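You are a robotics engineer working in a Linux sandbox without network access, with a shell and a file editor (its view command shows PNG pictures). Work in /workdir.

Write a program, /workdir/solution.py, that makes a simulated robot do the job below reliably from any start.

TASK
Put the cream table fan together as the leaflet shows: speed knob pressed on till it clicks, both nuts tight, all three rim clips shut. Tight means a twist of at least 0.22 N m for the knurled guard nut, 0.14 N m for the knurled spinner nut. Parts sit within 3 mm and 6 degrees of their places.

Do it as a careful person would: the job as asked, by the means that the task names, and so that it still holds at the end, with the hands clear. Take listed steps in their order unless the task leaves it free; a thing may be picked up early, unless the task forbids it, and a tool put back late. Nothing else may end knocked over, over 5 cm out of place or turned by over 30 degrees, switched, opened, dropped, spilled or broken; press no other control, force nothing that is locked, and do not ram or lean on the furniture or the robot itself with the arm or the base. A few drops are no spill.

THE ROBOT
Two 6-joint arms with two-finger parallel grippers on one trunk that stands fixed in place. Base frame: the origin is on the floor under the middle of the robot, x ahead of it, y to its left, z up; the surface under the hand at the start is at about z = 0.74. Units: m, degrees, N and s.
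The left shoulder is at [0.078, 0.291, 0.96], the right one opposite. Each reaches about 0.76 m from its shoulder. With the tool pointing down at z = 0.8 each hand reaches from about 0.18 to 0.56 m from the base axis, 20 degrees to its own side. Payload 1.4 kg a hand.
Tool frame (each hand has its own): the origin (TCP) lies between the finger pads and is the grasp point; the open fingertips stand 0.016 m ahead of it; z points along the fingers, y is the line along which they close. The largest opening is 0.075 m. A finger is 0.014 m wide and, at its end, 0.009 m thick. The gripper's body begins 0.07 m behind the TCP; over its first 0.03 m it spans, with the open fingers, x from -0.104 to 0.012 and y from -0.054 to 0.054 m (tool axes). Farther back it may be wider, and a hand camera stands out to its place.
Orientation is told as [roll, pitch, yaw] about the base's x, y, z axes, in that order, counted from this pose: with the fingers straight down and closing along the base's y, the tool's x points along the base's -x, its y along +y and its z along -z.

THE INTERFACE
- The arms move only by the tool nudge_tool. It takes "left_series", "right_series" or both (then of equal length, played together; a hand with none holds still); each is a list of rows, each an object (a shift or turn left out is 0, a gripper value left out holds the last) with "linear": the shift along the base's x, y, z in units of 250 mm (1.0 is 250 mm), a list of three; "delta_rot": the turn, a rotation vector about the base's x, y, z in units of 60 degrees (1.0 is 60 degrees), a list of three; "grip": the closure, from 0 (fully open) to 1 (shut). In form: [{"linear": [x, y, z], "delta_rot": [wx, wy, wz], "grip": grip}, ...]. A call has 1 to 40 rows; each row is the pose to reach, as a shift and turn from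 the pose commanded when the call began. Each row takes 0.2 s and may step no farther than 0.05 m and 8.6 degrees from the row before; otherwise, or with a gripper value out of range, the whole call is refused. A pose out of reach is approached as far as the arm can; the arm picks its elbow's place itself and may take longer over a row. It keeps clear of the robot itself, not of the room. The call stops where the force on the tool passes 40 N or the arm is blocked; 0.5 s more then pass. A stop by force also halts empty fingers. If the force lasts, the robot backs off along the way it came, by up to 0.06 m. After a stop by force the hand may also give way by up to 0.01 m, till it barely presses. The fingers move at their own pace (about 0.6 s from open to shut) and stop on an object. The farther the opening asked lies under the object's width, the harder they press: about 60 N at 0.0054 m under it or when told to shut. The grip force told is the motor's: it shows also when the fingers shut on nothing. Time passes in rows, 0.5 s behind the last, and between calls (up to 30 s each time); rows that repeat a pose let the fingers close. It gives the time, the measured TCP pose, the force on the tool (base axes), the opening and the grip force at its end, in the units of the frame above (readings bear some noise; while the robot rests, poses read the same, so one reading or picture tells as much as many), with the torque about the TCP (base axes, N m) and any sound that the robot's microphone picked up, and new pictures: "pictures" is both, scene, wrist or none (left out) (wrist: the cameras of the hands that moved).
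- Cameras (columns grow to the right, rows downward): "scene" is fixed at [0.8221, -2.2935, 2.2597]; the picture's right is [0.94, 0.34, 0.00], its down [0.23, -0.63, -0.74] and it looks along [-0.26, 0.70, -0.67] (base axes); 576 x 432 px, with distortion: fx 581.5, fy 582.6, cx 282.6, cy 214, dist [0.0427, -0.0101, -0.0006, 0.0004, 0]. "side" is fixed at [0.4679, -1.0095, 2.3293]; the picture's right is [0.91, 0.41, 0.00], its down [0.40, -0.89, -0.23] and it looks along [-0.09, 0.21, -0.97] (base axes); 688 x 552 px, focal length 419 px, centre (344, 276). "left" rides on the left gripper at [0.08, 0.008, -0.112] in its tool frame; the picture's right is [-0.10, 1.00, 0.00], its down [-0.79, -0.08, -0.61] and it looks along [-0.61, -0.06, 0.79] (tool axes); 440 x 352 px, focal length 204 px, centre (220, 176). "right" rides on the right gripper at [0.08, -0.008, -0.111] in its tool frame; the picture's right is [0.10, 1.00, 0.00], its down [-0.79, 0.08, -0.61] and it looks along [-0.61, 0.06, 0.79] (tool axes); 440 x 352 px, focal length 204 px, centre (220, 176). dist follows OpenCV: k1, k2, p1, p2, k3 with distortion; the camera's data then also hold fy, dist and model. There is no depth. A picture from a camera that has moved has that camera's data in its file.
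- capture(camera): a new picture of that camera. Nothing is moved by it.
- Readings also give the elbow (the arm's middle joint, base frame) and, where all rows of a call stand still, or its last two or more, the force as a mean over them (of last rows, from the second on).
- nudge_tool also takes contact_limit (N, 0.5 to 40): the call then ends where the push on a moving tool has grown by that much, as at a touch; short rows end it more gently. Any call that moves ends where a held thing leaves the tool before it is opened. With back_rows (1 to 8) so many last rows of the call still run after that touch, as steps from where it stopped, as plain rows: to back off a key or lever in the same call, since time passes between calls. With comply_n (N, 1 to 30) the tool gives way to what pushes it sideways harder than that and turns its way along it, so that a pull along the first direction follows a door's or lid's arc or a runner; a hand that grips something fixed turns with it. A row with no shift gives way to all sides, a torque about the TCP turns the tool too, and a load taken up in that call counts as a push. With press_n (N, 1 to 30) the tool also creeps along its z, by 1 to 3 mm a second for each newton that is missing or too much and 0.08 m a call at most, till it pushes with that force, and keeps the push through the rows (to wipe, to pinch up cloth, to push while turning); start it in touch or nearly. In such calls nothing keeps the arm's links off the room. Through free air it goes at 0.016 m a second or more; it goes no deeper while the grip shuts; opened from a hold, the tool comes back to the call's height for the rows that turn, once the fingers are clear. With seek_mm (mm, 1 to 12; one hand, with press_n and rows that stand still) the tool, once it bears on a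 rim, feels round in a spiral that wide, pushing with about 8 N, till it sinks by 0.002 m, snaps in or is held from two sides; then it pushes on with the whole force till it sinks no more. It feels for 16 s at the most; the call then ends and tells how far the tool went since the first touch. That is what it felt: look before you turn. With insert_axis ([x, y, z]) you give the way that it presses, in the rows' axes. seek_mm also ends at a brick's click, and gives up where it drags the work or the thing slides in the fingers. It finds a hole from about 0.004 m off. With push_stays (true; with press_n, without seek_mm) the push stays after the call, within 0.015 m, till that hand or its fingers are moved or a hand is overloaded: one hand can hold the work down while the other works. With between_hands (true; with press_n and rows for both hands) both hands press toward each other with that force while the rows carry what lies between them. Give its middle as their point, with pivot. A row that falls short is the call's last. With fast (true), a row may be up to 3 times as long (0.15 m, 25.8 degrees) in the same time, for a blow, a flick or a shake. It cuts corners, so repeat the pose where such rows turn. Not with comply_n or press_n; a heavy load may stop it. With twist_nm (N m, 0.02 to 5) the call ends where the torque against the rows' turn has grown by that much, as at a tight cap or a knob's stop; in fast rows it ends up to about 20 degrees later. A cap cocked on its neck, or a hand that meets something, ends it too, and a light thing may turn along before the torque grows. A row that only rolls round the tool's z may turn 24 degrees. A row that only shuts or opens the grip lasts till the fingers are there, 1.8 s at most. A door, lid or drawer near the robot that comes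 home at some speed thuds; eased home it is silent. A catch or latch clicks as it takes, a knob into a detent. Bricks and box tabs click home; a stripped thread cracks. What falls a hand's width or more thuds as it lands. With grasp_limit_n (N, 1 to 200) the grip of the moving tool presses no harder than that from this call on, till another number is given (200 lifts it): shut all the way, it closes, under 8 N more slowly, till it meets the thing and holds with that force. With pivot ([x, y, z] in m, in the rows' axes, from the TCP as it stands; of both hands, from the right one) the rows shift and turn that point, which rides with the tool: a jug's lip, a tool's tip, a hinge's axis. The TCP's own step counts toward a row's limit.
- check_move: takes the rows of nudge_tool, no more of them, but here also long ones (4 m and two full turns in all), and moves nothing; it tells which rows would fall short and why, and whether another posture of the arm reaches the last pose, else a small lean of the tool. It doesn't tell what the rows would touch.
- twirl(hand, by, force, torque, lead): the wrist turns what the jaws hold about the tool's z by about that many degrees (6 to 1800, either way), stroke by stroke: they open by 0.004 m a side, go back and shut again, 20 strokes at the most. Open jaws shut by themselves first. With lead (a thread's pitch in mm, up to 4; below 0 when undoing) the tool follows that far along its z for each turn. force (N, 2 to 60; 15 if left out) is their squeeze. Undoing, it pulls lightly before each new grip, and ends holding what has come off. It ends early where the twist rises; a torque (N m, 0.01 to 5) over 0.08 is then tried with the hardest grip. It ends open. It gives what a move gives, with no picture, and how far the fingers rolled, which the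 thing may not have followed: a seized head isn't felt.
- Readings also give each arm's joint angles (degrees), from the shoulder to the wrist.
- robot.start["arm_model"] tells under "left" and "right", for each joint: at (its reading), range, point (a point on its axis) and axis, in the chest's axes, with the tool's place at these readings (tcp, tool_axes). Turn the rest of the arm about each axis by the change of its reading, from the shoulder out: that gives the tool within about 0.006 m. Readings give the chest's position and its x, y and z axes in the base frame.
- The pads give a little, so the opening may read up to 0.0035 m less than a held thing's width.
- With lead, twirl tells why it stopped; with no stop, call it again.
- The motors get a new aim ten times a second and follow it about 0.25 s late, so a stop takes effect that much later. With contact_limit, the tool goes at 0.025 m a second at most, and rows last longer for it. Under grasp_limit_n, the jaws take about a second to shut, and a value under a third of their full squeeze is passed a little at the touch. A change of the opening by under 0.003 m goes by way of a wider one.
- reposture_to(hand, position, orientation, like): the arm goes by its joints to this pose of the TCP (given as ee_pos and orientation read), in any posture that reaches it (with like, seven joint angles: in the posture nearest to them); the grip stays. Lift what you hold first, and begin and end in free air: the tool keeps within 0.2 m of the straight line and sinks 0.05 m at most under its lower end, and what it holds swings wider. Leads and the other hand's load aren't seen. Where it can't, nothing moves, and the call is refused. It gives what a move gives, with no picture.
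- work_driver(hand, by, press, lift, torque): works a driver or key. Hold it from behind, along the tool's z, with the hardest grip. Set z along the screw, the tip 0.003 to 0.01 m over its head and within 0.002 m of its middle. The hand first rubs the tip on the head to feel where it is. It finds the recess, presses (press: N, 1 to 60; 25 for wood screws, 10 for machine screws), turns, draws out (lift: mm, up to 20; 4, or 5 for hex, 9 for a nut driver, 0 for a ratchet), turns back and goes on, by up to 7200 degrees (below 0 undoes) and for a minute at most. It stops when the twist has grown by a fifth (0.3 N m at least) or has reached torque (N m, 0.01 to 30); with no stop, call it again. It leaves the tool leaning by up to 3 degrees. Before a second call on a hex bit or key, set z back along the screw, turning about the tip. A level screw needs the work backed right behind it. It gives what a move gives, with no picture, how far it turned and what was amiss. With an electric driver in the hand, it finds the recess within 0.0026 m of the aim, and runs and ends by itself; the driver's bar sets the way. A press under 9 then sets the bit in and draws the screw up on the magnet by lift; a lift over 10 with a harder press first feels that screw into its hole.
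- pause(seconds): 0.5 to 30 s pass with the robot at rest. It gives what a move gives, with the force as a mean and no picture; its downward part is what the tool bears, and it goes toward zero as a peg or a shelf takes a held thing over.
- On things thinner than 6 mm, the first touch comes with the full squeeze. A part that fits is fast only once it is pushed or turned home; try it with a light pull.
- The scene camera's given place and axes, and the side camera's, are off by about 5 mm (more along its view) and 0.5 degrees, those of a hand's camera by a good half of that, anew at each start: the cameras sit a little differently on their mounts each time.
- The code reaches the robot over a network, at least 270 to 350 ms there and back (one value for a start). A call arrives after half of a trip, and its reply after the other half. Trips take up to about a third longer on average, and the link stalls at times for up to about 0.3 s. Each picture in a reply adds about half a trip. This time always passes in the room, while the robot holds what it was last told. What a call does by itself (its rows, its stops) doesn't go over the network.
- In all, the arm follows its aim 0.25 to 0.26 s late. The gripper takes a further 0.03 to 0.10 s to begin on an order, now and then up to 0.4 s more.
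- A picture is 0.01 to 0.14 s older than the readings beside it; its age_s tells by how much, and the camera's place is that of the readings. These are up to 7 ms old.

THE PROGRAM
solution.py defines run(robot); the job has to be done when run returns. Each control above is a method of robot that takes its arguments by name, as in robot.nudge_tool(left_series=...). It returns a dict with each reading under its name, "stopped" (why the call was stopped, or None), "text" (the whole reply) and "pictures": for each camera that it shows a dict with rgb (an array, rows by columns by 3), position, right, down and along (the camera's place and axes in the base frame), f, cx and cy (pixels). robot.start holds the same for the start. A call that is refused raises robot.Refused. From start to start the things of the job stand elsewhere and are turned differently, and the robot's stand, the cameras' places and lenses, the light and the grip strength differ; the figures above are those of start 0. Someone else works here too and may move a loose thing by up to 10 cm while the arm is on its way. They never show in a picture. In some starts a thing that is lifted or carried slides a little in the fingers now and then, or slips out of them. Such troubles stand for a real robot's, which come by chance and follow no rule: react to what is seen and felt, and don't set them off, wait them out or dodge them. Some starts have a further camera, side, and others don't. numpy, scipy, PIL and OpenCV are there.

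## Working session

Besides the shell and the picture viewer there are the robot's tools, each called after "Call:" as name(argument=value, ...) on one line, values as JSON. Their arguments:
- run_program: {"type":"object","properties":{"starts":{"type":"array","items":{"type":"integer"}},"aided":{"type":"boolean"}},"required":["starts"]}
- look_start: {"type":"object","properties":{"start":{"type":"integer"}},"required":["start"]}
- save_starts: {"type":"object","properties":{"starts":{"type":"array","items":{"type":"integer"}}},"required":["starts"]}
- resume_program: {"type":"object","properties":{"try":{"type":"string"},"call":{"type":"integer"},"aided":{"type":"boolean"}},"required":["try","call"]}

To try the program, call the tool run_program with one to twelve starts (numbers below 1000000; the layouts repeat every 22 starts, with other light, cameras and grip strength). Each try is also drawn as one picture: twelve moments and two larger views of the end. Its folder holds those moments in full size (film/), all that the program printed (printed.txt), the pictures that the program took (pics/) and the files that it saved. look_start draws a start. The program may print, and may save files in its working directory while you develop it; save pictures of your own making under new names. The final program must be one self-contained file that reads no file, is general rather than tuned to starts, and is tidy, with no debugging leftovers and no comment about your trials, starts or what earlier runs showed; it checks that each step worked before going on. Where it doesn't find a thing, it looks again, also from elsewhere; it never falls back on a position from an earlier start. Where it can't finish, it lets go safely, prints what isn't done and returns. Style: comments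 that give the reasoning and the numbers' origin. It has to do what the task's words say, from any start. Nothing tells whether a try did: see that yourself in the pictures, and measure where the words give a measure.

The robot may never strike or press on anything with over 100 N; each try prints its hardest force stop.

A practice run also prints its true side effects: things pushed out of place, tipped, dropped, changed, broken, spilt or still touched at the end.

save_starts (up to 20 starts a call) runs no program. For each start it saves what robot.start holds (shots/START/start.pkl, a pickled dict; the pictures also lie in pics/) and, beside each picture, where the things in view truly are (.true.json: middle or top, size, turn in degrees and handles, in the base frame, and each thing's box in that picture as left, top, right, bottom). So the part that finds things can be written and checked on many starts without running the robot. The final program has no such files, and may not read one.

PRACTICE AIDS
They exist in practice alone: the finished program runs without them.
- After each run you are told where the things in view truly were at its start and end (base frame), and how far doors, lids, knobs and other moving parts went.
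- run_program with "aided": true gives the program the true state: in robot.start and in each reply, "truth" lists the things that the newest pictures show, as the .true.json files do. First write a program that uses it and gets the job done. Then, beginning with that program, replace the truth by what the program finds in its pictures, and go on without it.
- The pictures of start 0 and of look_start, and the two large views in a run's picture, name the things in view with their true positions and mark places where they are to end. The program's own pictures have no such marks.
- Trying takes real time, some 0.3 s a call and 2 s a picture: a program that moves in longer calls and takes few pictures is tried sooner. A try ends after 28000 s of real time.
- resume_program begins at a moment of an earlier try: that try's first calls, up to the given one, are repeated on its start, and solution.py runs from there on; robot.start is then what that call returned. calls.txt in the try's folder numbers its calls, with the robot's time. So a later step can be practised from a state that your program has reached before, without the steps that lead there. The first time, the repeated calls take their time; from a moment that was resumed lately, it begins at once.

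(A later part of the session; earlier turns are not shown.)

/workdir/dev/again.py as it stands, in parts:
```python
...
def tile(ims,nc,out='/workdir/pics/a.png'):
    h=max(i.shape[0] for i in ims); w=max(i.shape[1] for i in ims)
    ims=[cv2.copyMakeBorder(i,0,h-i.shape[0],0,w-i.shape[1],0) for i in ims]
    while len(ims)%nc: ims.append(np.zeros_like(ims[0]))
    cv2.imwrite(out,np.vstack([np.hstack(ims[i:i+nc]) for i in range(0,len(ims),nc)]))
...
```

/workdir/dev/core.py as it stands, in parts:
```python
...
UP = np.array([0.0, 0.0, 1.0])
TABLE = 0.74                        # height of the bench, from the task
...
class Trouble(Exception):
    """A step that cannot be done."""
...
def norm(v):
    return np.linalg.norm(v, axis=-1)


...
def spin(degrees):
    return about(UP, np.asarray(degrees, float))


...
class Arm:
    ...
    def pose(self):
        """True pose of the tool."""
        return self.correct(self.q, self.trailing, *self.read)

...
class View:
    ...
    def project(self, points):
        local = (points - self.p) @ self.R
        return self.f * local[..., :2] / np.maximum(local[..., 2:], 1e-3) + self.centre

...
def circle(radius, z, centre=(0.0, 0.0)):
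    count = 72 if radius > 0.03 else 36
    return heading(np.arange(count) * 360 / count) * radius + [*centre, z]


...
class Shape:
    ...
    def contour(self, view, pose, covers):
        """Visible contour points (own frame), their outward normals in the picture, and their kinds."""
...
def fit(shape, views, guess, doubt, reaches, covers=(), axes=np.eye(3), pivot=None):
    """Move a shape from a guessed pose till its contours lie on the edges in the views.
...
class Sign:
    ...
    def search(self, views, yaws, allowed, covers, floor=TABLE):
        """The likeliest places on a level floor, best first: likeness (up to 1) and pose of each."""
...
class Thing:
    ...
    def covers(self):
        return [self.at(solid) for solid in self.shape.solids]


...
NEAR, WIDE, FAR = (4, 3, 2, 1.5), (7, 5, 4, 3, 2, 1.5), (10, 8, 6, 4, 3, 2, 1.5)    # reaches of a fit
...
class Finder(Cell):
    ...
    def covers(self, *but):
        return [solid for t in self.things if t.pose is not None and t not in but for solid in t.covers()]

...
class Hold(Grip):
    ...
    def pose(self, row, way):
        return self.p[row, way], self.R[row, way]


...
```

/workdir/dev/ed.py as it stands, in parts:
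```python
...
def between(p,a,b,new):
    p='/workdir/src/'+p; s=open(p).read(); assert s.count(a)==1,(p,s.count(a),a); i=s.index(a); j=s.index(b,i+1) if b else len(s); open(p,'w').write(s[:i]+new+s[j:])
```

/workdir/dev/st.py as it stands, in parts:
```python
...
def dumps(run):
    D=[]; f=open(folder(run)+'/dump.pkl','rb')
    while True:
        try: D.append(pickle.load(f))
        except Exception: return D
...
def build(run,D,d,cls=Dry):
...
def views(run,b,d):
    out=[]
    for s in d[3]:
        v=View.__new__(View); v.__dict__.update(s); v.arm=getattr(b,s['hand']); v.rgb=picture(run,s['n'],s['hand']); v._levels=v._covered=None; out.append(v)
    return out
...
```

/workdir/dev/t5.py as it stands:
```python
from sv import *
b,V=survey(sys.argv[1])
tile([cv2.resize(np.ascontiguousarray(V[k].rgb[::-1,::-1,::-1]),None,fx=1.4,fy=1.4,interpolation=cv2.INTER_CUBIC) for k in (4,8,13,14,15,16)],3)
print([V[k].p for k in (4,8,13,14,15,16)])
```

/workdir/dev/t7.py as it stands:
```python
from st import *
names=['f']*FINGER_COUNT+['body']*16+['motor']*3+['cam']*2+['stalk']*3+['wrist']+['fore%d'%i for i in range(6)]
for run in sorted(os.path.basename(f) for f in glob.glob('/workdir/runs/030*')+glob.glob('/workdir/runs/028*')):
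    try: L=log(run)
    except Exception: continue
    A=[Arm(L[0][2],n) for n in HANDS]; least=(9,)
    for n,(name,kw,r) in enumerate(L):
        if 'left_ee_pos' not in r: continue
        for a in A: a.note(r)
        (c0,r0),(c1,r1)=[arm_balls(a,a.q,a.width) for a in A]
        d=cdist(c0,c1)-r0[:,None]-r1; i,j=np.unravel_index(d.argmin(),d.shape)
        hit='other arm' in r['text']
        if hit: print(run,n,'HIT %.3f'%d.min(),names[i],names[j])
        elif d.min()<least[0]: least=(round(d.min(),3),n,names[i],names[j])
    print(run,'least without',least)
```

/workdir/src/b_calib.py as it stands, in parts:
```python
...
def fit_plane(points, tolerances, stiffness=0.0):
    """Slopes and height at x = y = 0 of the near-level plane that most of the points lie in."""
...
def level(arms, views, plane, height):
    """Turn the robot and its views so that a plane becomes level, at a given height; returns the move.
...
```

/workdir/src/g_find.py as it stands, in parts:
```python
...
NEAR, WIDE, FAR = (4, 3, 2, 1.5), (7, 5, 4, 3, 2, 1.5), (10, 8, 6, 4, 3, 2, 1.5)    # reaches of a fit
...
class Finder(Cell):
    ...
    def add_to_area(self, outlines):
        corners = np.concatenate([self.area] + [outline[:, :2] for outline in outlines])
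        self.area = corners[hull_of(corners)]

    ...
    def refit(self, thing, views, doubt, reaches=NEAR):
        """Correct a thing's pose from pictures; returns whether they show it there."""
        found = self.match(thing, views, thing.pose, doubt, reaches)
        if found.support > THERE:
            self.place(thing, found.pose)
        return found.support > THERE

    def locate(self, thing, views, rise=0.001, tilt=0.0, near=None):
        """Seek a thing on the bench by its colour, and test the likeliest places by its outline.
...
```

```bash
cd /workdir; cat dev/st.py; cat /tmp/t5.py; cat /tmp/t7.py; ls runs/046_start247 | head -20; cat dev/trace.py
```

```text
"states from dump.pkl: D=dumps(run); b=build(run,entry,cls); views(run,b,entry)"
import sys,pickle,glob,os; sys.path.insert(0,'/workdir/dev')
from dry import *
from again import log,folder,tile,numbers,show
def dumps(run):
    D=[]; f=open(folder(run)+'/dump.pkl','rb')
    while True:
        try: D.append(pickle.load(f))
        except Exception: return D
def at(D,n,name=None,kind=None): return [d for d in D if d[0]<=n and name in(None,d[2]) and kind in(None,d[1])][-1]
_L={}
def LOG(run):
    if run not in _L: _L[run]=log(run)
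    return _L[run]
class Start:
    Refused=ZeroDivisionError
    def __init__(s,run):
        s.start=dict(LOG(run)[0][2]); s.start['pictures']={c:dict(p,rgb=np.zeros((352,440,3),np.uint8)) for c,p in s.start['pictures'].items()}
def build(run,D,d,cls=Dry):
    b=cls(Start(run)); s=d[6]
    for a,(ch,err,q,tr,read,w) in zip(b.arms,s['arms']):
        a.levelled=Chain(*ch); a.set_errors(err); a.q,a.trailing,a.read,a.width=q,tr,read,w; a.aim=read
    for t in b.things:
        t.pose,h,t.in_hand,t.on_fan,t.strayed=s['things'][t.name][:5]; t.grip=b.holds.get(t); t.holder=h and getattr(b,h); t.as_gripped=t.in_hand; t.as_slid=None
    b.area=s['area']; f=folder(run)+'/clutter.npy'
    if os.path.exists(f): b.clutter=relief_distance(np.load(f).astype('f4'))
    b.truth,b.frame=s['truth'],s['frame']
    return b
def picture(run,n,hand):
    L=LOG(run); k=numbers(run)[sum(bool(x[2]['pictures']) for x in L[:n])]
    return cv2.imread(folder(run)+f'/pics/{k}_{hand}.png')[...,::-1].copy()
def views(run,b,d):
    out=[]
    for s in d[3]:
        v=View.__new__(View); v.__dict__.update(s); v.arm=getattr(b,s['hand']); v.rgb=picture(run,s['n'],s['hand']); v._levels=v._covered=None; out.append(v)
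    return out
import core; core.fit=fit
import sys; sys.path.insert(0,'/workdir/dev')
from st import *
run=sys.argv[1]; D=dumps(run); ims=[]; r=int(sys.argv[3]) if sys.argv[3:] else 50; sc=320/r/2
for n in map(int,sys.argv[2].split(',')):
    d=[x for x in D if x[1]=='locate' and x[0]<=n][-1]; b=build(run,D,d,Fitter); V=views(run,b,d); t=next(t for t in b.things if t.name==d[2])
    x=b.truth[NAMES[t.name]]; f=true_pose(b.truth,b.fan); c=b.fan.at(f[1].T@(np.array(x['centre'])-f[0])); print(d[0],t.name,c,x['tilt'],len(V))
    for v in V[:4]:
        x0,y0=v.project(c).round().astype(int)-r
        ims.append(cv2.warpAffine(np.ascontiguousarray(v.rgb[...,::-1]),np.array([[sc,0,-x0*sc],[0,sc,-y0*sc]],float),(320,320),flags=cv2.INTER_CUBIC))
tile(ims,4)
import sys; sys.path.insert(0,'/workdir/dev')
from dry2 import *
for a in sys.argv[1:]:
    run,n=a.split(':'); D=dumps(run); d=[x for x in D if x[1]=='locate' and x[0]<=int(n)][-1]; b=build(run,D,d); V=views(run,b,d); t=next(t for t in b.things if t.name==d[2])
    x=b.truth[NAMES[t.name]]; f=true_pose(b.truth,b.fan); c=b.fan.at(f[1].T@(np.array(x['centre'])-f[0]))
    L=[]; m=b.match; H=[]; sr=t.sign.search
    def mm_(*a,**k): r=m(*a,**k); L.append((r,r.support,a[2])); return r
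    def ss(*a): r=sr(*a); H.extend(r); return r
    b.match=mm_; t.sign.search=ss
    b.locate_dropped(t,V,near=t.p); print(a,len(V),'true tilt',x['tilt'])
    H.sort(key=lambda h:-h[0]); print([(round(h[0],2),tuple(((h[1][0]+t.middle-c)*1000).round().astype(int).tolist())) for h in H[:14]])
    e=lambda r:((r.pose[0]+r.pose[1]@t.middle-c)*1000).round()
    for r,s0,g in sorted(L,key=lambda l:-l[0].support)[:4]+[l for l in sorted(L,key=lambda l:-l[0].support) if norm(e(l[0]))<6][:3]: print('  %.2f %.2f'%(r.support,s0),e(r),r.pose[1][:,2].round(2))
calls.txt
dump.pkl
film
film.png
log.pkl
pics
printed.txt
solution.py
trace.txt


# ======== development tracing (not part of the final program)
import pickle as _pickle, time as _time, traceback as _tb
NAMES={'fan':'cream table fan','speed knob':'speed knob','rear guard':'rear guard','guard nut':'knurled guard nut','propeller':'blue propeller','spinner nut':'knurled spinner nut','front guard':'front guard'}
np.set_printoptions(linewidth=220,suppress=True,precision=3)
def mm(v): return (np.asarray(v,float)*1000).round(1)
class T:
    out=None; depth=0; n=0; clock=0; truth={}; fresh=set(); frame=None; b=None; hook=None
def say(*a):
    print('%4d %5.0f '%(T.n,T.clock)+'  '*T.depth+' '.join(str(x) for x in a),file=T.out,flush=True)
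def extra(r):
    return ' | '.join(l for l in r['text'].split('\n') if l.strip() and not l.startswith(('left_','right_','chest','clock','left joints','right joints','truth')))[:300]
class Rec:
    def __init__(s,robot,file):
        s.r=robot; s.Refused=robot.Refused; s.start=robot.start; s.f=file; T.n=-1; s.keep('start',{},s.start)
    def keep(s,name,kw,r):
        T.n+=1; T.clock=r.get('clock',T.clock)
        if s.f:
            d=dict(r); d['pictures']={c:{k:v for k,v in p.items() if k!='rgb'} for c,p in (r.get('pictures') or {}).items()}
            _pickle.dump((name,kw,d),s.f); s.f.flush()
        t=r.get('truth') or []
        if isinstance(t,dict): t=t.get('things',[])
        T.fresh=(T.fresh if name=='capture' else set())|({x['name'] for x in t} if r.get('pictures') else set())
        for x in t: T.truth[x['name']]=x
        if name=='nudge_tool':
            e=extra(r); h='left' if 'left_series' in kw else 'right'
            if e or r['stopped']: say('!!',h,r['stopped'],'|',e,'F',r[h+'_wrist_force'],'T',r[h+'_torque'])
        if T.hook: T.hook()
    def __getattr__(s,name):
        def f(**kw):
            r=getattr(s.r,name)(**kw); s.keep(name,kw,r); return r
        return f
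def raw_truth(t):
    x=T.truth.get(NAMES[t.name])
    if not x: return None
    c=np.array(x['centre'])
    if t.name=='fan': c=c+0.03*heading(x['yaw']+90)
    return np.r_[c[:2],x['foot_top_z'][0]],x['yaw']+(6 if t.name=='propeller' else 0),x['tilt']
def true_of(t):
    r=raw_truth(t)
    if r is None or T.frame is None: return None
    a,s=T.frame; return spin(a)@r[0]+s,r[1]+a,r[2]
def vs(t):
    if t.pose is None: return 'None'
    s='%s y%.1f t%.1f'%(mm(t.p),t.yaw,t.tilt); r=true_of(t)
    if r and NAMES[t.name] in T.fresh:
        s+=' err%s'%mm(t.p-r[0])+(' y%.1f'%wrap(t.yaw-r[1],t.period) if t.period else '')+' tt%s'%r[2]
        f=T.b.fan
        if t is not f and NAMES['fan'] in T.truth and norm((t.p-f.p)[:2])<0.12 and (t.holder or t.on_fan):
            a,c=raw_truth(t),raw_truth(f); s+=' | on fan %s true %s y%.0f'%(mm(relative(f.pose,t.pose)[0]),mm(spin(-c[1])@(a[0]-c[0])),a[1]-c[1])
    return s
def brief(x):
    if isinstance(x,(Thing,Arm)): return x.name
    if isinstance(x,Plan): return 'Plan(%.2f %s row%d way%d turn%d)'%(x.mark,x.arm and x.arm.name,x.row,x.way,x.turned)
    if isinstance(x,Drag): return 'Drag(%.2f %s %s %s)'%(x.mark,x.arm.name,mm(x.spot[:2]),mm(x.hubs[-1]-x.hubs[0]))
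    if isinstance(x,(float,np.floating)): return '%.4g'%x
    if isinstance(x,np.ndarray): return str(x) if x.size<4 else '.'
    if isinstance(x,View): return 'v'
    if isinstance(x,dict): return 'stopped' if x.get('stopped') else '{}'
    if isinstance(x,(tuple,list)): return '('+','.join(map(brief,x[:7]))+')'
    if callable(x): return 'f'
    return str(x)
def traced(name,enter=False,more=None):
    if not hasattr(Fitter,name): return
    f=getattr(Fitter,name)
    def g(s,*a,**k):
        head=name+'('+','.join(map(brief,a))+')'; t0=_time.process_time()
        if enter: say(head); T.depth+=1
        try: r=f(s,*a,**k)
        except Trouble as e:
            T.depth-=enter; say('XX',name,e); raise
        T.depth-=enter; dt=_time.process_time()-t0
        if not enter or r is not None or more: say('=' if enter else head,'->',brief(r),more(s,r,*a) if more else '','cpu%.0f'%dt if dt>3 else '')
        return r
    g.__name__=name; setattr(Fitter,name,g)
for n in 'fit_knob fit_rear_guard fit_guard_nut fit_propeller fit_spinner fit_front_guard shut_clips clear_hands look_ahead fetch pick relay set_down drag find_again bring align lower feel_in lift_off put_on start_nut clip_views turn_front push_clip pick_out put_back touch shift make_room'.split(): traced(n,True)
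for n in 'plan_drag watch settle seated is_shut measure_nut stroke_ease pusher'.split(): traced(n)
for n in 'confirm locate locate_dropped'.split(): traced(n,more=lambda s,r,t,*a:vs(t))
traced('refit',more=lambda s,r,t,*a:vs(t))
traced('track_fan',more=lambda s,r,*a:vs(s.fan))
traced('track_load',more=lambda s,r,arm,*a:vs(s.held(arm)))
traced('grip',more=lambda s,r,arm,*a:'w%s F%s'%(mm(arm.width),r[arm.name+'_grasp_force']))
traced('swing',more=lambda s,r,arm,*a:'T%s az%.0f'%(r[arm.name+'_torque'],bearing(arm.pose()[1][:,1])-90))
traced('track_clips',more=lambda s,r,*a:vs(s.front))
traced('lean_on',more=lambda s,r,arm,*a:'p%s F%s'%(mm(arm.pose()[0]),r[arm.name+'_wrist_force']))
traced('go',more=lambda s,r,arm,pose:'off%s lag%s'%(mm(arm.pose()[0]-pose[0]),mm(arm.aim[0]-arm.read[0])))
def _stock(s,r):
    if T.truth:
        ts=[t for t in s.things if raw_truth(t)]; A=np.array([raw_truth(t)[0] for t in ts]); B=np.array([t.p for t in ts]); a,b=A-A.mean(0),B-B.mean(0)
        ang=np.degrees(np.arctan2(np.cross(a,b)[:,2].sum(),(a*b)[:,:2].sum())); T.frame=ang,B.mean(0)-spin(ang)@A.mean(0); T.fresh=set(NAMES.values())
        say('frame',ang.round(2),mm(T.frame[1]))
    for t in s.things: say(t.name,vs(t))
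    return ''
traced('take_stock',True,_stock)
_fit=fit
_rd=relief_distance
def relief_distance(top):
    np.save('clutter.npy',top.astype('u1')); return _rd(top)
def dump(*x):
    if T.dump: _pickle.dump((T.n,)+x,T.dump); T.dump.flush()
def _state():
    b=T.b; ch=lambda c:(c.home,c.limits,c.points,c.axes,c.tcp,c.frame)
    return dict(things={t.name:(t.pose,t.holder and t.holder.name,t.in_hand,t.on_fan,t.strayed) for t in b.things},arms=[(ch(a.levelled),a.errors,a.q,a.trailing,a.read,a.width) for a in b.arms],
                truth=dict(T.truth),fresh=set(T.fresh),frame=T.frame,area=b.area)
def _views(views): return [{**{k:x for k,x in v.__dict__.items() if k in('q','trailing','width','read_tool','f','centre','read','p','R','n')},'hand':v.arm.name,'others':[o.astype('f4') for o in v.others]} for v in views]
_look=Fitter.look
def _l(s,arm):
    v=_look(s,arm); v.n=T.n; return v
Fitter.look=_l
def _quiet(name):
    f=getattr(Fitter,name)
    def g(s,thing,views,*a,**k):
        dump('locate',thing.name,_views(views),a,k,_state(),None); T.quiet=name
        try: return f(s,thing,views,*a,**k)
        finally: T.quiet=False
    setattr(Fitter,name,g)
_quiet('locate'); _quiet('locate_dropped')
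T.dump=None; T.quiet=False
def fit(shape,views,guess,doubt,reaches,covers=(),axes=np.eye(3),pivot=None):
    r=_fit(shape,views,guess,doubt,reaches,covers,axes,pivot); name=next((t.name for t in T.b.things if t.shape is shape),'head')
    if not T.quiet: dump('fit',name,_views(views),(guess,doubt,reaches,[c.astype('f4') for c in covers],axes),(r.pose,r.support),_state())
    if T.quiet=='locate_dropped' and r.support<0.55: return r
    say('  fit',name,len(views),'s%.2f'%r.support,mm(r.pose[0]-guess[0]),np.degrees(rotvec(r.pose[1]@guess[1].T)).round(1),*(['at',mm(r.pose[0]),r.pose[1][:,2].round(2)] if T.quiet=='locate_dropped' else []))
    return r
def tell_truth(s,things):
    if not T.truth: return
    s.robot.capture(camera='scene')
    for t in things:
        x=T.truth.get(NAMES[t.name]); f=raw_truth(s.fan)
        if x: say('TRUTH',t.name,'fresh' if x['name'] in T.fresh else 'old',x['centre'],'z',x['foot_top_z'],'yaw',x['yaw'],'tilt',x['tilt'],'from fan',mm(spin(-f[1])@(np.array(x['centre'])-f[0])))
_clear=Fitter.clear_hands
def _cl(s):
    tell_truth(s,[t for t in s.things if t.strayed or t.holder]); return _clear(s)
_cl.__name__='clear_hands'; Fitter.clear_hands=_cl
class Enough(BaseException): pass
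_again=Fitter.find_again
def _ag(s,thing):
    try:
        _again(s,thing); say('FOUND',thing.name,mm(thing.at(thing.height/2*UP)),'tilt %.0f'%thing.tilt,'from fan',mm(relative(s.fan.pose,(thing.at(thing.height/2*UP),np.eye(3)))[0])); tell_truth(s,[thing])
    except Trouble:
        T.lost+=1
        if T.truth and T.lost>=LOST:
            tell_truth(s,[thing]); raise Enough
        raise
T.lost=0; LOST=2
Fitter.find_again=_ag
_init=Fitter.__init__
def _i(s,robot): T.b=s; _init(s,robot)
Fitter.__init__=_i
def stop_after(name):
    f=getattr(Fitter,name)
    def g(s,*a):
        try: f(s,*a)
        finally: raise Enough
    g.__name__=name; setattr(Fitter,name,g)
_run=run
def run(robot):
    T.out=open('trace.txt','w'); T.dump=open('dump.pkl','wb'); t0=_time.time()
    try: _run(Rec(robot,open('log.pkl','wb')))
    except Enough: print('ended early: lost')
    finally: print('calls',T.n,'clock',T.clock,'real %.0f cpu %.0f'%(_time.time()-t0,_time.process_time()))
```

```bash
cd /workdir; export OMP_NUM_THREADS=1 OPENBLAS_NUM_THREADS=1; cat runs/046_start247/trace.txt | grep -v " go(" | head -90 | cut -c1-200; cat runs/046_start247/printed.txt
```

```text
   0     0 take_stock()
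  71   128     fit fan 34 s0.85 [-2.1  3.3  3.2] [ 0. -0.  2.]
  71   128   locate(fan,(v,v,v,v,v,v,v),0.008,0.7) -> True [420.4 -29.2 743.2] y-38.0 t0.1 
  71   128     fit front guard 34 s0.88 [0.3 5.4 3.2] [ 0.1 -0.   0. ]
  71   128   locate(front guard,(v,v,v,v,v,v,v),0.008,0.7) -> True [275.3  87.9 743.2] y73.6 t0.1 
  71   128     fit propeller 34 s0.90 [ 0.9 -2.8  2.7] [-0.1 -0.3 -0.1]
  71   128   locate(propeller,(v,v,v,v,v,v,v),0.008,0.7) -> True [650.9 -25.3 742.7] y9.9 t0.3 
  71   128     fit rear guard 34 s0.93 [-3.3  0.2  3.2] [0.2 0.1 0. ]
  71   128   locate(rear guard,(v,v,v,v,v,v,v),0.008,0.7) -> True [ 531.7 -197.3  743.2] y135.9 t0.2 
  71   128     fit guard nut 34 s0.52 [ 1.5 -3.3 -5.8] [ 0.1 -0.1  0. ]
  71   128     fit guard nut 34 s0.34 [-1.3 -5.1  1.9] [-0. -0.  0.]
  71   128     fit guard nut 34 s0.30 [-4.5 -9.8 16.3] [-0.1  0.   0. ]
  71   128     fit guard nut 34 s0.35 [-2.3 -6.8 -2. ] [ 0.1 -0.   0. ]
  71   128     fit guard nut 34 s0.29 [-0.1  5.2  5.9] [ 0.  0. -0.]
  71   128     fit guard nut 34 s0.25 [ 1.6  2.6 -0.9] [-0.  0.  0.]
  71   128     fit guard nut 34 s0.19 [3.1 5.1 0.2] [-0.1  0.   0. ]
  71   128     fit guard nut 34 s0.22 [3.8 0.3 2.1] [-0.  0. -0.]
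  71   128     fit guard nut 34 s0.17 [-1.1 -6.9 14.8] [-0. -0.  0.]
  71   128     fit guard nut 34 s0.05 [-3.2 -1.1  4.9] [ 0. -0. -0.]
  71   128     fit guard nut 34 s0.19 [6.9 2.  1. ] [-0.  0.  0.]
  71   128     fit guard nut 34 s0.05 [ 4.6  1.8 -3.8] [-0.  0. -0.]
  71   128     fit guard nut 34 s0.16 [ 0.3  7.  12.3] [ 0. -0. -0.]
  71   128     fit guard nut 34 s0.27 [ 3.9 -1.9 -4.5] [-0.  0. -0.]
  71   128     fit guard nut 34 s0.32 [-13.5  -5.9   8.3] [-0.   0.1 -0. ]
  71   128     fit guard nut 34 s0.42 [-18.5  -8.9  16.2] [ 0.2  0.1 -0. ]
  71   128     fit guard nut 34 s0.25 [ 1.4  6.7 -3.8] [ 0.  0. -0.]
  71   128     fit guard nut 34 s0.32 [ 0.8  6.1 -6.2] [ 0. -0.  0.]
  71   128     fit guard nut 34 s0.15 [-7.8  2.3 18.7] [-0.  0. -0.]
  71   128     fit guard nut 34 s0.15 [-3.7  2.8  3. ] [ 0.  0. -0.]
  71   128     fit guard nut 34 s0.23 [-2.3 -3.1  2.6] [-0.  0.  0.]
  71   128     fit guard nut 34 s0.26 [ 1.7 -4.2 -2.8] [-0.  0. -0.]
  71   128     fit guard nut 34 s0.17 [-6.   3.1  1.2] [-0. -0. -0.]
  71   128     fit guard nut 34 s0.14 [ 0.4 -1.7 -3.8] [-0.  0. -0.]
  71   128     fit guard nut 34 s0.17 [-2.3 -5.2  5.9] [ 0.  0. -0.]
  71   128   locate(guard nut,(v,v,v,v,v,v,v),0.008,0.7) -> False None cpu10
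  71   128     fit speed knob 34 s0.94 [ 3.2 -0.6  3. ] [-0.3 -0.6 -0. ]
  71   128   locate(speed knob,(v,v,v,v,v,v,v),0.008,0.7) -> True [503.2  59.4 743. ] y0.0 t0.6 
  71   128     fit spinner nut 34 s0.81 [-1.7  1.8  2. ] [ 0.1 -0.2  0. ]
  71   128   locate(spinner nut,(v,v,v,v,v,v,v),0.008,0.7) -> True [438.3 191.8 742. ] y-0.0 t0.2 
 141   282     fit fan 34 s0.86 [-2.4  2.1  3. ] [0.1 0.1 1.9]
 141   282   locate(fan,(v,v,v,v,v,v,v),0.008,0.7) -> True [420.1 -30.4 743. ] y-38.1 t0.1 
 141   282     fit front guard 34 s0.87 [0.1 2.4 3. ] [ 0.1  0.1 -0. ]
 141   282   locate(front guard,(v,v,v,v,v,v,v),0.008,0.7) -> True [275.1  87.4 743. ] y73.4 t0.2 
 141   282     fit propeller 34 s0.90 [ 3.2 -1.9  2.4] [-0.1 -0.1 -0.2]
 141   282   locate(propeller,(v,v,v,v,v,v,v),0.008,0.7) -> True [650.7 -26.9 742.4] y9.8 t0.2 
 141   282     fit rear guard 34 s0.94 [-1.3 -1.1  2.7] [0.2 0.2 0. ]
 141   282   locate(rear guard,(v,v,v,v,v,v,v),0.008,0.7) -> True [ 531.2 -198.6  742.7] y135.6 t0.3 
 141   282     fit guard nut 34 s0.48 [ 2.3 -4.7 -6. ] [0.  0.1 0. ]
 141   282     fit guard nut 34 s0.18 [8.1 5.2 0.3] [-0.  0. -0.]
 141   282     fit guard nut 34 s0.20 [ 0.9  0.8 -3. ] [0. 0. 0.]
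 141   282     fit guard nut 34 s0.27 [6.3 2.7 0.8] [ 0. -0. -0.]
 141   282     fit guard nut 34 s0.33 [ 4.7 -7.1 -3.7] [-0.   0.1  0. ]
 141   282     fit guard nut 34 s0.26 [ 4.9  4.1 -9.3] [ 0. -0.  0.]
 141   282     fit guard nut 34 s0.26 [-6.   6.2  0.3] [-0.  -0.1 -0. ]
 141   282     fit guard nut 34 s0.22 [-3.2  4.  15.5] [-0. -0. -0.]
 141   282     fit guard nut 34 s0.24 [-2.2  8.4  1.3] [-0.1 -0.1  0. ]
 141   282     fit guard nut 34 s0.15 [-2.6  4.3  0.3] [-0.  0.  0.]
 141   282     fit guard nut 34 s0.25 [-1.  -1.3  7.5] [ 0. -0. -0.]
 141   282     fit guard nut 34 s0.09 [-0.7  5.6  5.3] [-0.  0. -0.]
 141   282     fit guard nut 34 s0.12 [-1.5  0.2  0.4] [ 0. -0. -0.]
 141   282     fit guard nut 34 s0.23 [0.8 1.6 0.8] [0. 0. 0.]
 141   282     fit guard nut 34 s0.13 [-1.9  3.8  2.4] [ 0. -0. -0.]
 141   282     fit guard nut 34 s0.19 [ 1.6 -2.5  9. ] [-0.  0. -0.]
 141   282     fit guard nut 34 s0.10 [ 5.6 -5.6 -4.5] [0. 0. 0.]
 141   282     fit guard nut 34 s0.45 [ 2.4 -0.2 -1.8] [-0.  0. -0.]
 141   282     fit guard nut 34 s0.11 [ 3.8  0.7 11.7] [ 0. -0. -0.]
 141   282     fit guard nut 34 s0.27 [-14.6   2.8  16.3] [-0.1 -0.1 -0. ]
 141   282     fit guard nut 34 s0.11 [  1.3   0.8 -10.5] [-0.  0.  0.]
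 141   282     fit guard nut 34 s0.15 [-10.   -4.8  11.1] [-0.  -0.1  0. ]
 141   282     fit guard nut 34 s0.22 [-7.7  3.4 -0.6] [-0. -0. -0.]
 141   282     fit guard nut 34 s0.11 [ 2.9 -1.1 -1.1] [0. 0. 0.]
 141   282     fit guard nut 34 s0.12 [ 2.9  0.1 -1.5] [ 0.  0. -0.]
 141   282   locate(guard nut,(v,v,v,v,v,v,v),0.008,0.7) -> False None cpu8
 141   282     fit speed knob 34 s0.94 [ 3.2 -1.9  2.7] [-0.3 -0.3 -0. ]
 141   282   locate(speed knob,(v,v,v,v,v,v,v),0.008,0.7) -> True [503.2  58.1 742.7] y0.0 t0.4 
 141   282     fit spinner nut 34 s0.85 [-1.3  0.8  1.7] [ 0.  -0.3  0. ]
 141   282   locate(spinner nut,(v,v,v,v,v,v,v),0.008,0.7) -> True [438.7 190.8 741.7] y0.0 t0.3 
 213   442     fit fan 34 s0.83 [-4.   1.4  4.2] [ 0.3 -0.2  2. ]
 213   442   locate(fan,(v,v,v,v,v,v,v),0.008,0.7) -> True [421.  -28.6 744.2] y-38.0 t0.4 
 213   442     fit front guard 34 s0.89 [0.9 1.3 4.2] [ 0.3 -0.2  0. ]
 213   442   locate(front guard,(v,v,v,v,v,v,v),0.008,0.7) -> True [275.9  88.8 744.2] y73.4 t0.4 
 213   442     fit propeller 34 s0.91 [-0.4 -2.3  4.3] [ 0.2 -0.5  0. ]
 213   442   locate(propeller,(v,v,v,v,v,v,v),0.008,0.7) -> True [652.1 -24.8 744.3] y10.0 t0.5 
 213   442     fit rear guard 34 s0.92 [-2.6  0.6  3.7] [ 0.5 -0.1  0. ]
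 213   442   locate(rear guard,(v,v,v,v,v,v,v),0.008,0.7) -> True [ 532.4 -196.9  743.7] y135.6 t0.5 
 213   442     fit guard nut 34 s0.56 [ 5.4 -0.8 -0.6] [-0.1 -0.3  0. ]
 213   442     fit guard nut 34 s0.23 [2.3 0.2 7.5] [-0.1 -0.1  0. ]
 213   442     fit guard nut 34 s0.41 [-5.9 -1.4  9.9] [ 0.1 -0.1 -0. ]
 213   442     fit guard nut 34 s0.32 [-2.7 -4.9 13.9] [ 0. -0.  0.]
 213   442     fit guard nut 34 s0.26 [-14.1  -5.5  10. ] [ 0.1 -0.1  0. ]
Giving up: not found: guard nut. Not done: the speed knob, the rear guard, the guard nut, the propeller, the spinner nut, the front guard, the rim clips.
calls 214 clock 442.2 real 639 cpu 112
```

View /workdir/runs/046_start247/film.png

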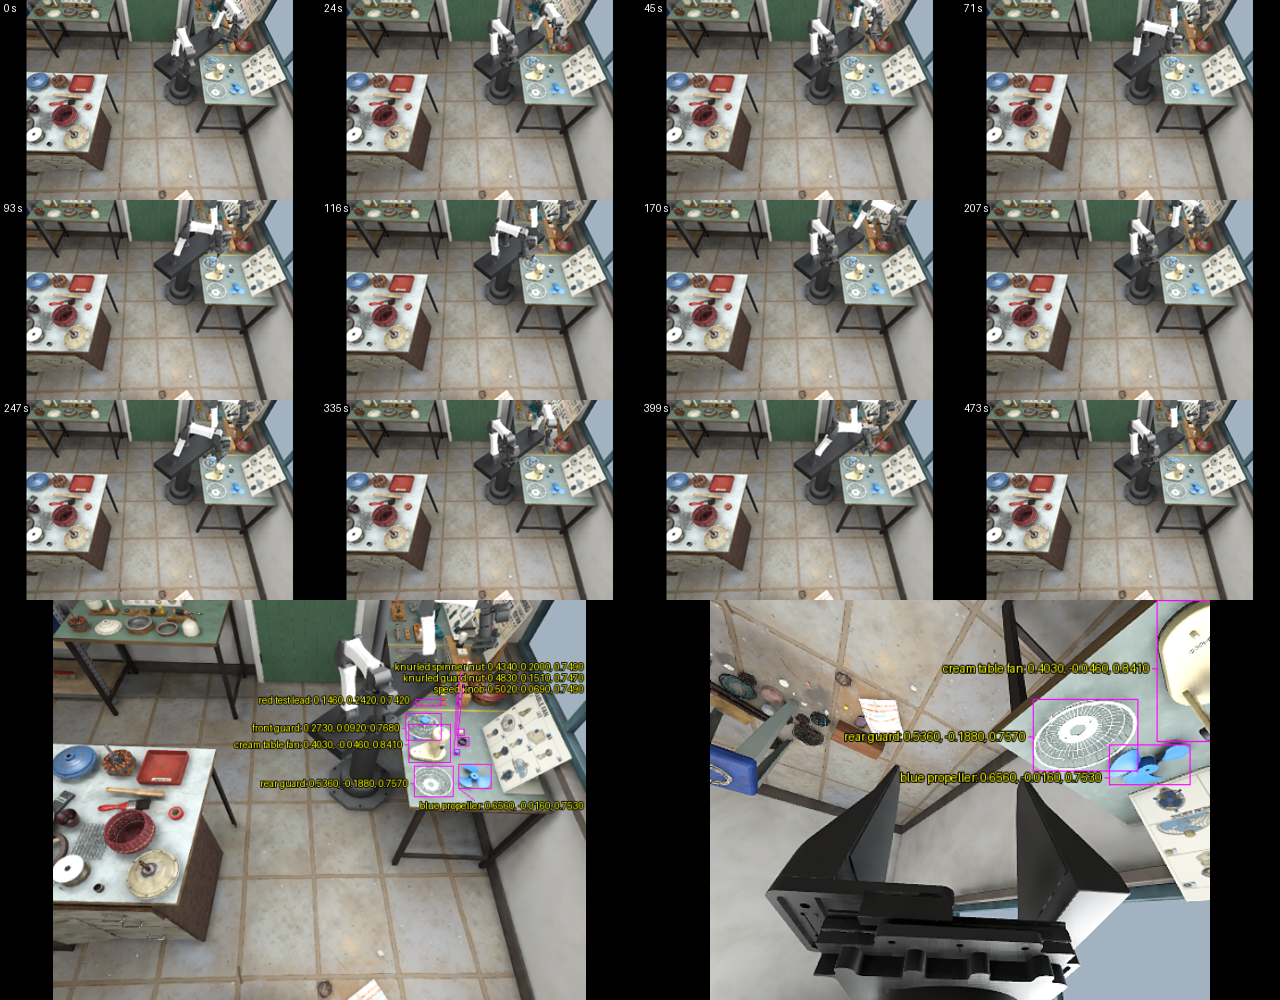

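```bash
cd /workdir; export OMP_NUM_THREADS=1 OPENBLAS_NUM_THREADS=1; cat > /tmp/u1.py <<'E'
import sys; sys.path.insert(0,'/workdir/dev')
from st import *
run=sys.argv[1]; D=dumps(run)
d=[x for x in D if x[1]=='locate' and x[2]=='guard nut'][0]; b=build(run,D,d,Fitter); V=views(run,b,d); t=b.nut
H=t.sign.search(V,t.yaws,lambda f:np.ones(len(f),bool),b.covers(t))
print([(round(h[0],2),h[1][0].round(3)) for h in H[:3]])
g=H[0][1]
for R in (WIDE,FAR):
    f=fit(t.shape,V,g,[0.006,0.006,0.008,.7,.7,0],R,b.covers(t)); print(f.support,f.pose[0])
f2=fit(t.shape,V,(g[0]+0.003*UP,g[1]),[0.006,0.006,0.001,0,0,0],WIDE,b.covers(t)); print(f2.support,f2.pose[0])
V.sort(key=lambda v:norm(v.p-g[0]))
ims=[];r=26;sc=320/r/2
for v in V:
    c=v.project(g[0]+t.middle)
    if not(20<c[0]<420 and 20<c[1]<330): continue
    x0,y0=c.round().astype(int)-r
    im=cv2.warpAffine(np.ascontiguousarray(v.rgb[...,::-1]),np.array([[sc,0,-x0*sc],[0,sc,-y0*sc]],float),(320,320),flags=cv2.INTER_CUBIC)
    for ff,col in ((f,(0,0,255)),(f2,(0,255,0))):
        loc,n,k=t.shape.contour(v,ff.pose,[])
        for q in v.project(ff.pose[0]+loc@ff.pose[1].T): cv2.circle(im,tuple(((q-[x0,y0])*sc).round().astype(int).tolist()),1,col,-1)
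    ims.append(im)
tile(ims[:12],4)
E
python3 /tmp/u1.py 046_start247
```

```text
[(np.float64(0.73), array([0.483, 0.145, 0.74 ])), (np.float64(0.66), array([ 0.555, -0.588,  0.74 ])), (np.float64(0.65), array([0.39 , 0.457, 0.74 ]))]
0.5219818562456385 [0.484 0.142 0.734]
0.5101611772950245 [0.485 0.141 0.733]
0.867273910214704 [0.486 0.142 0.743]
```

View /workdir/pics/a.png

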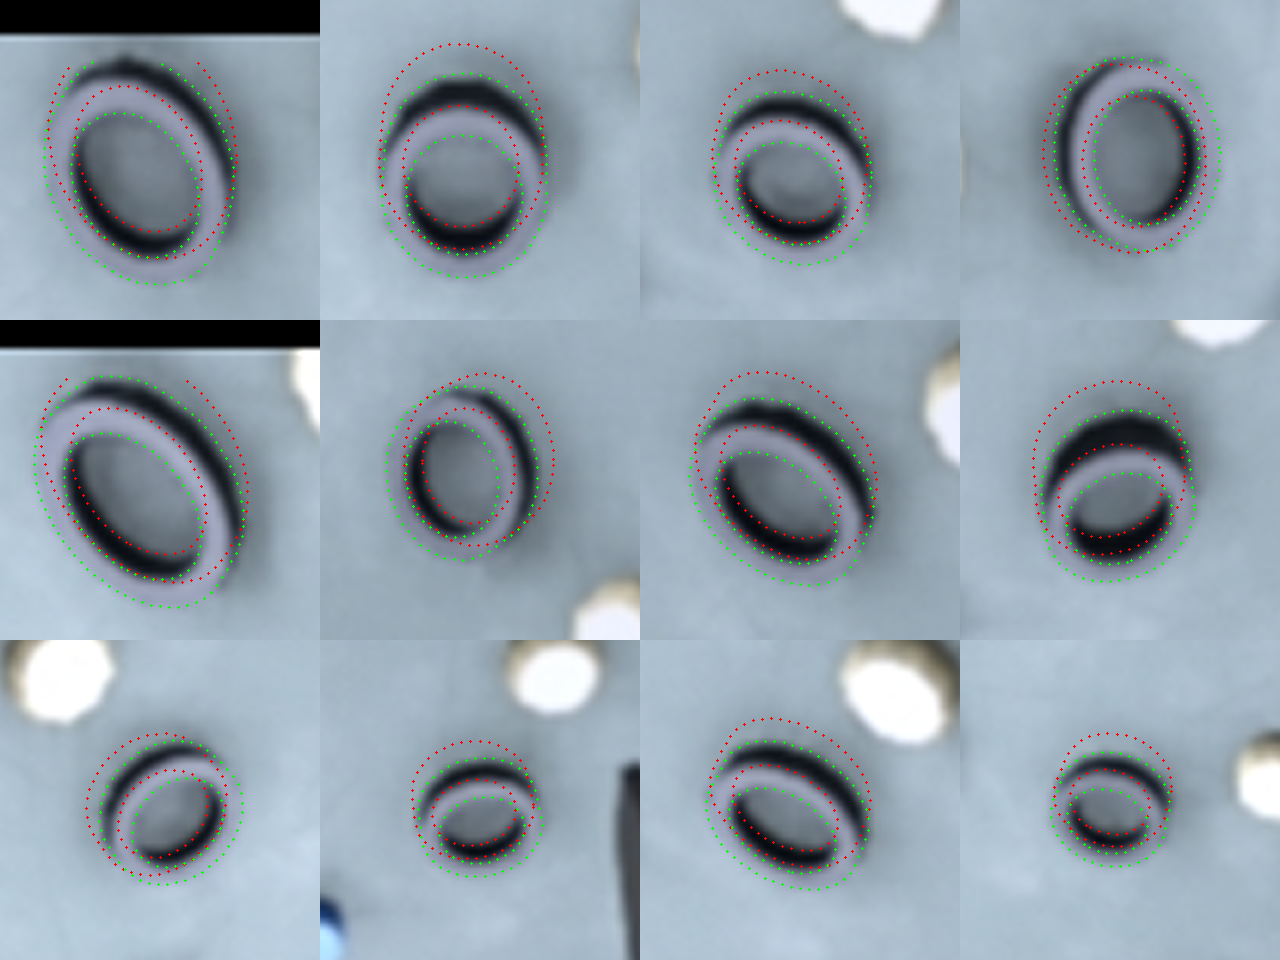

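```bash
cd /workdir; cp -r src dev/old/src_046; cat > /tmp/e1.py <<'E'
import sys; sys.path.insert(0,'dev')
from ed import *
between('g_find.py','''            for thing in self.things:
                thing.pose = None
            if all([''','''        self.add_to_area([circle(t.radius''','''            for thing in self.things:
                thing.pose = None
            found = [thing for thing in self.things if self.locate(thing, latest, 0.008, 0.7)]
            if len(found) < 4:
                continue
            bench = fit_plane(np.array([thing.p for thing in found]), [0.003, 0.002], 0.02)
            shift, R = level(self.arms, views, bench, TABLE)
            points = points @ R.T + shift
            for thing in found:
                thing.pose = np.r_[(R @ thing.p + shift)[:2], TABLE], spin(thing.yaw)
            # An outline that is free to sink can settle on the wrong edges. Now that it is not, the rest may be found.
            if all([self.locate(thing, latest) for thing in self.things if thing not in found]):
                break
        missing = [thing.name for thing in self.things if thing.pose is None]
        if missing:
            raise Trouble("not found: " + ", ".join(missing))
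        for thing in self.things:
            self.refit(thing, latest, [0.002, 0.002, 0, 0, 0, 2], NEAR[2:])
''')
E
cat dev/ed.py; python3 /tmp/e1.py; sed -n 44,85p src/g_find.py; grep -n "def fit_plane" -A28 src/b_calib.py; grep -n "def level" -A22 src/b_calib.py
```

```text
def sub(p,a,b):
    p='/workdir/src/'+p; s=open(p).read(); assert s.count(a)==1,(p,s.count(a),a); open(p,'w').write(s.replace(a,b))
def between(p,a,b,new):
    p='/workdir/src/'+p; s=open(p).read(); assert s.count(a)==1,(p,s.count(a),a); i=s.index(a); j=s.index(b,i+1) if b else len(s); open(p,'w').write(s[:i]+new+s[j:])
                p = np.r_[(arm.shoulder + distance * heading(way))[:2], height]
                if self.go(arm, (p, tool(way - arm.side * azimuth, lean, -arm.side * roll))):
                    views.append(self.look(arm))
        self.park(self.right)
        return views

    def take_stock(self):
        """Calibrate the arms and find the fan and its parts, looking round again while any is missing."""
        views = []
        for swerve in (0.0, -10.0, 10.0):
            latest = self.survey(swerve)
            views = views[-len(latest):] + latest
            try:
                points = calibrate(self.arms, views, 1)
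            except Trouble:
                continue
            # The floor's many spots tell what is level, and the things' feet how high the bench is.
            floor = fit_plane(points[points[:, 2] < 0.2], np.geomspace(0.1, 0.01, 8))
            shift, R = level(self.arms, views, floor, None)
            points = points @ R.T + shift
            for thing in self.things:
                thing.pose = None
            found = [thing for thing in self.things if self.locate(thing, latest, 0.008, 0.7)]
            if len(found) < 4:
                continue
            bench = fit_plane(np.array([thing.p for thing in found]), [0.003, 0.002], 0.02)
            shift, R = level(self.arms, views, bench, TABLE)
            points = points @ R.T + shift
            for thing in found:
                thing.pose = np.r_[(R @ thing.p + shift)[:2], TABLE], spin(thing.yaw)
            # An outline that is free to sink can settle on the wrong edges. Now that it is not, the rest may be found.
            if all([self.locate(thing, latest) for thing in self.things if thing not in found]):
                break
        missing = [thing.name for thing in self.things if thing.pose is None]
        if missing:
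            raise Trouble("not found: " + ", ".join(missing))
        for thing in self.things:
            self.refit(thing, latest, [0.002, 0.002, 0, 0, 0, 2], NEAR[2:])
        self.add_to_area([circle(t.radius, 0, t.p[:2]) for t in self.things] + [self.fan.at(circle(0.03, 0, STEM[:2]))])
        self.map_clutter(latest, points)

    def map_clutter(self, views, spots):
168:def fit_plane(points, tolerances, stiffness=0.0):
169-    """Slopes and height at x = y = 0 of the near-level plane that most of the points lie in."""
170-    A = np.c_[points[:, :2], np.ones(len(points))]
171-    plane = np.array([0, 0, np.median(points[:, 2])])
172-    for tolerance in tolerances:
173-        weight = 1 / (1 + ((A @ plane - points[:, 2]) / tolerance) ** 2) ** 2
174-        plane = np.linalg.solve(A.T @ (A * weight[:, None]) + np.diag([stiffness, stiffness, 0]),
175-                                A.T @ (weight * points[:, 2]))
176-    return plane
177-
178-
179-def level(arms, views, plane, height):
180-    """Turn the robot and its views so that a plane becomes level, at a given height; returns the move.
181-
182-    The trunk itself leans by a degree or so, which no reading and no joint's zero tells."""
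183-    R = turn(np.cross(unit(np.r_[-plane[:2], 1]), UP))
184-    chest = np.array([0, 0, 0.96])
185-    shift = chest - R @ chest
186-    if height is not None:
187-        shift[2] = height - (R @ [0, 0, plane[2]])[2]
188-    for arm in arms:
189-        arm.levelled = arm.levelled.moved(shift, R)
190-        arm.set_errors(arm.errors)
191-    for view in views:
192-        view.p, view.R = R @ view.p + shift, R @ view.R
193-    return shift, R
179:def level(arms, views, plane, height):
180-    """Turn the robot and its views so that a plane becomes level, at a given height; returns the move.
181-
182-    The trunk itself leans by a degree or so, which no reading and no joint's zero tells."""
183-    R = turn(np.cross(unit(np.r_[-plane[:2], 1]), UP))
184-    chest = np.array([0, 0, 0.96])
185-    shift = chest - R @ chest
186-    if height is not None:
187-        shift[2] = height - (R @ [0, 0, plane[2]])[2]
188-    for arm in arms:
189-        arm.levelled = arm.levelled.moved(shift, R)
190-        arm.set_errors(arm.errors)
191-    for view in views:
192-        view.p, view.R = R @ view.p + shift, R @ view.R
193-    return shift, R
```

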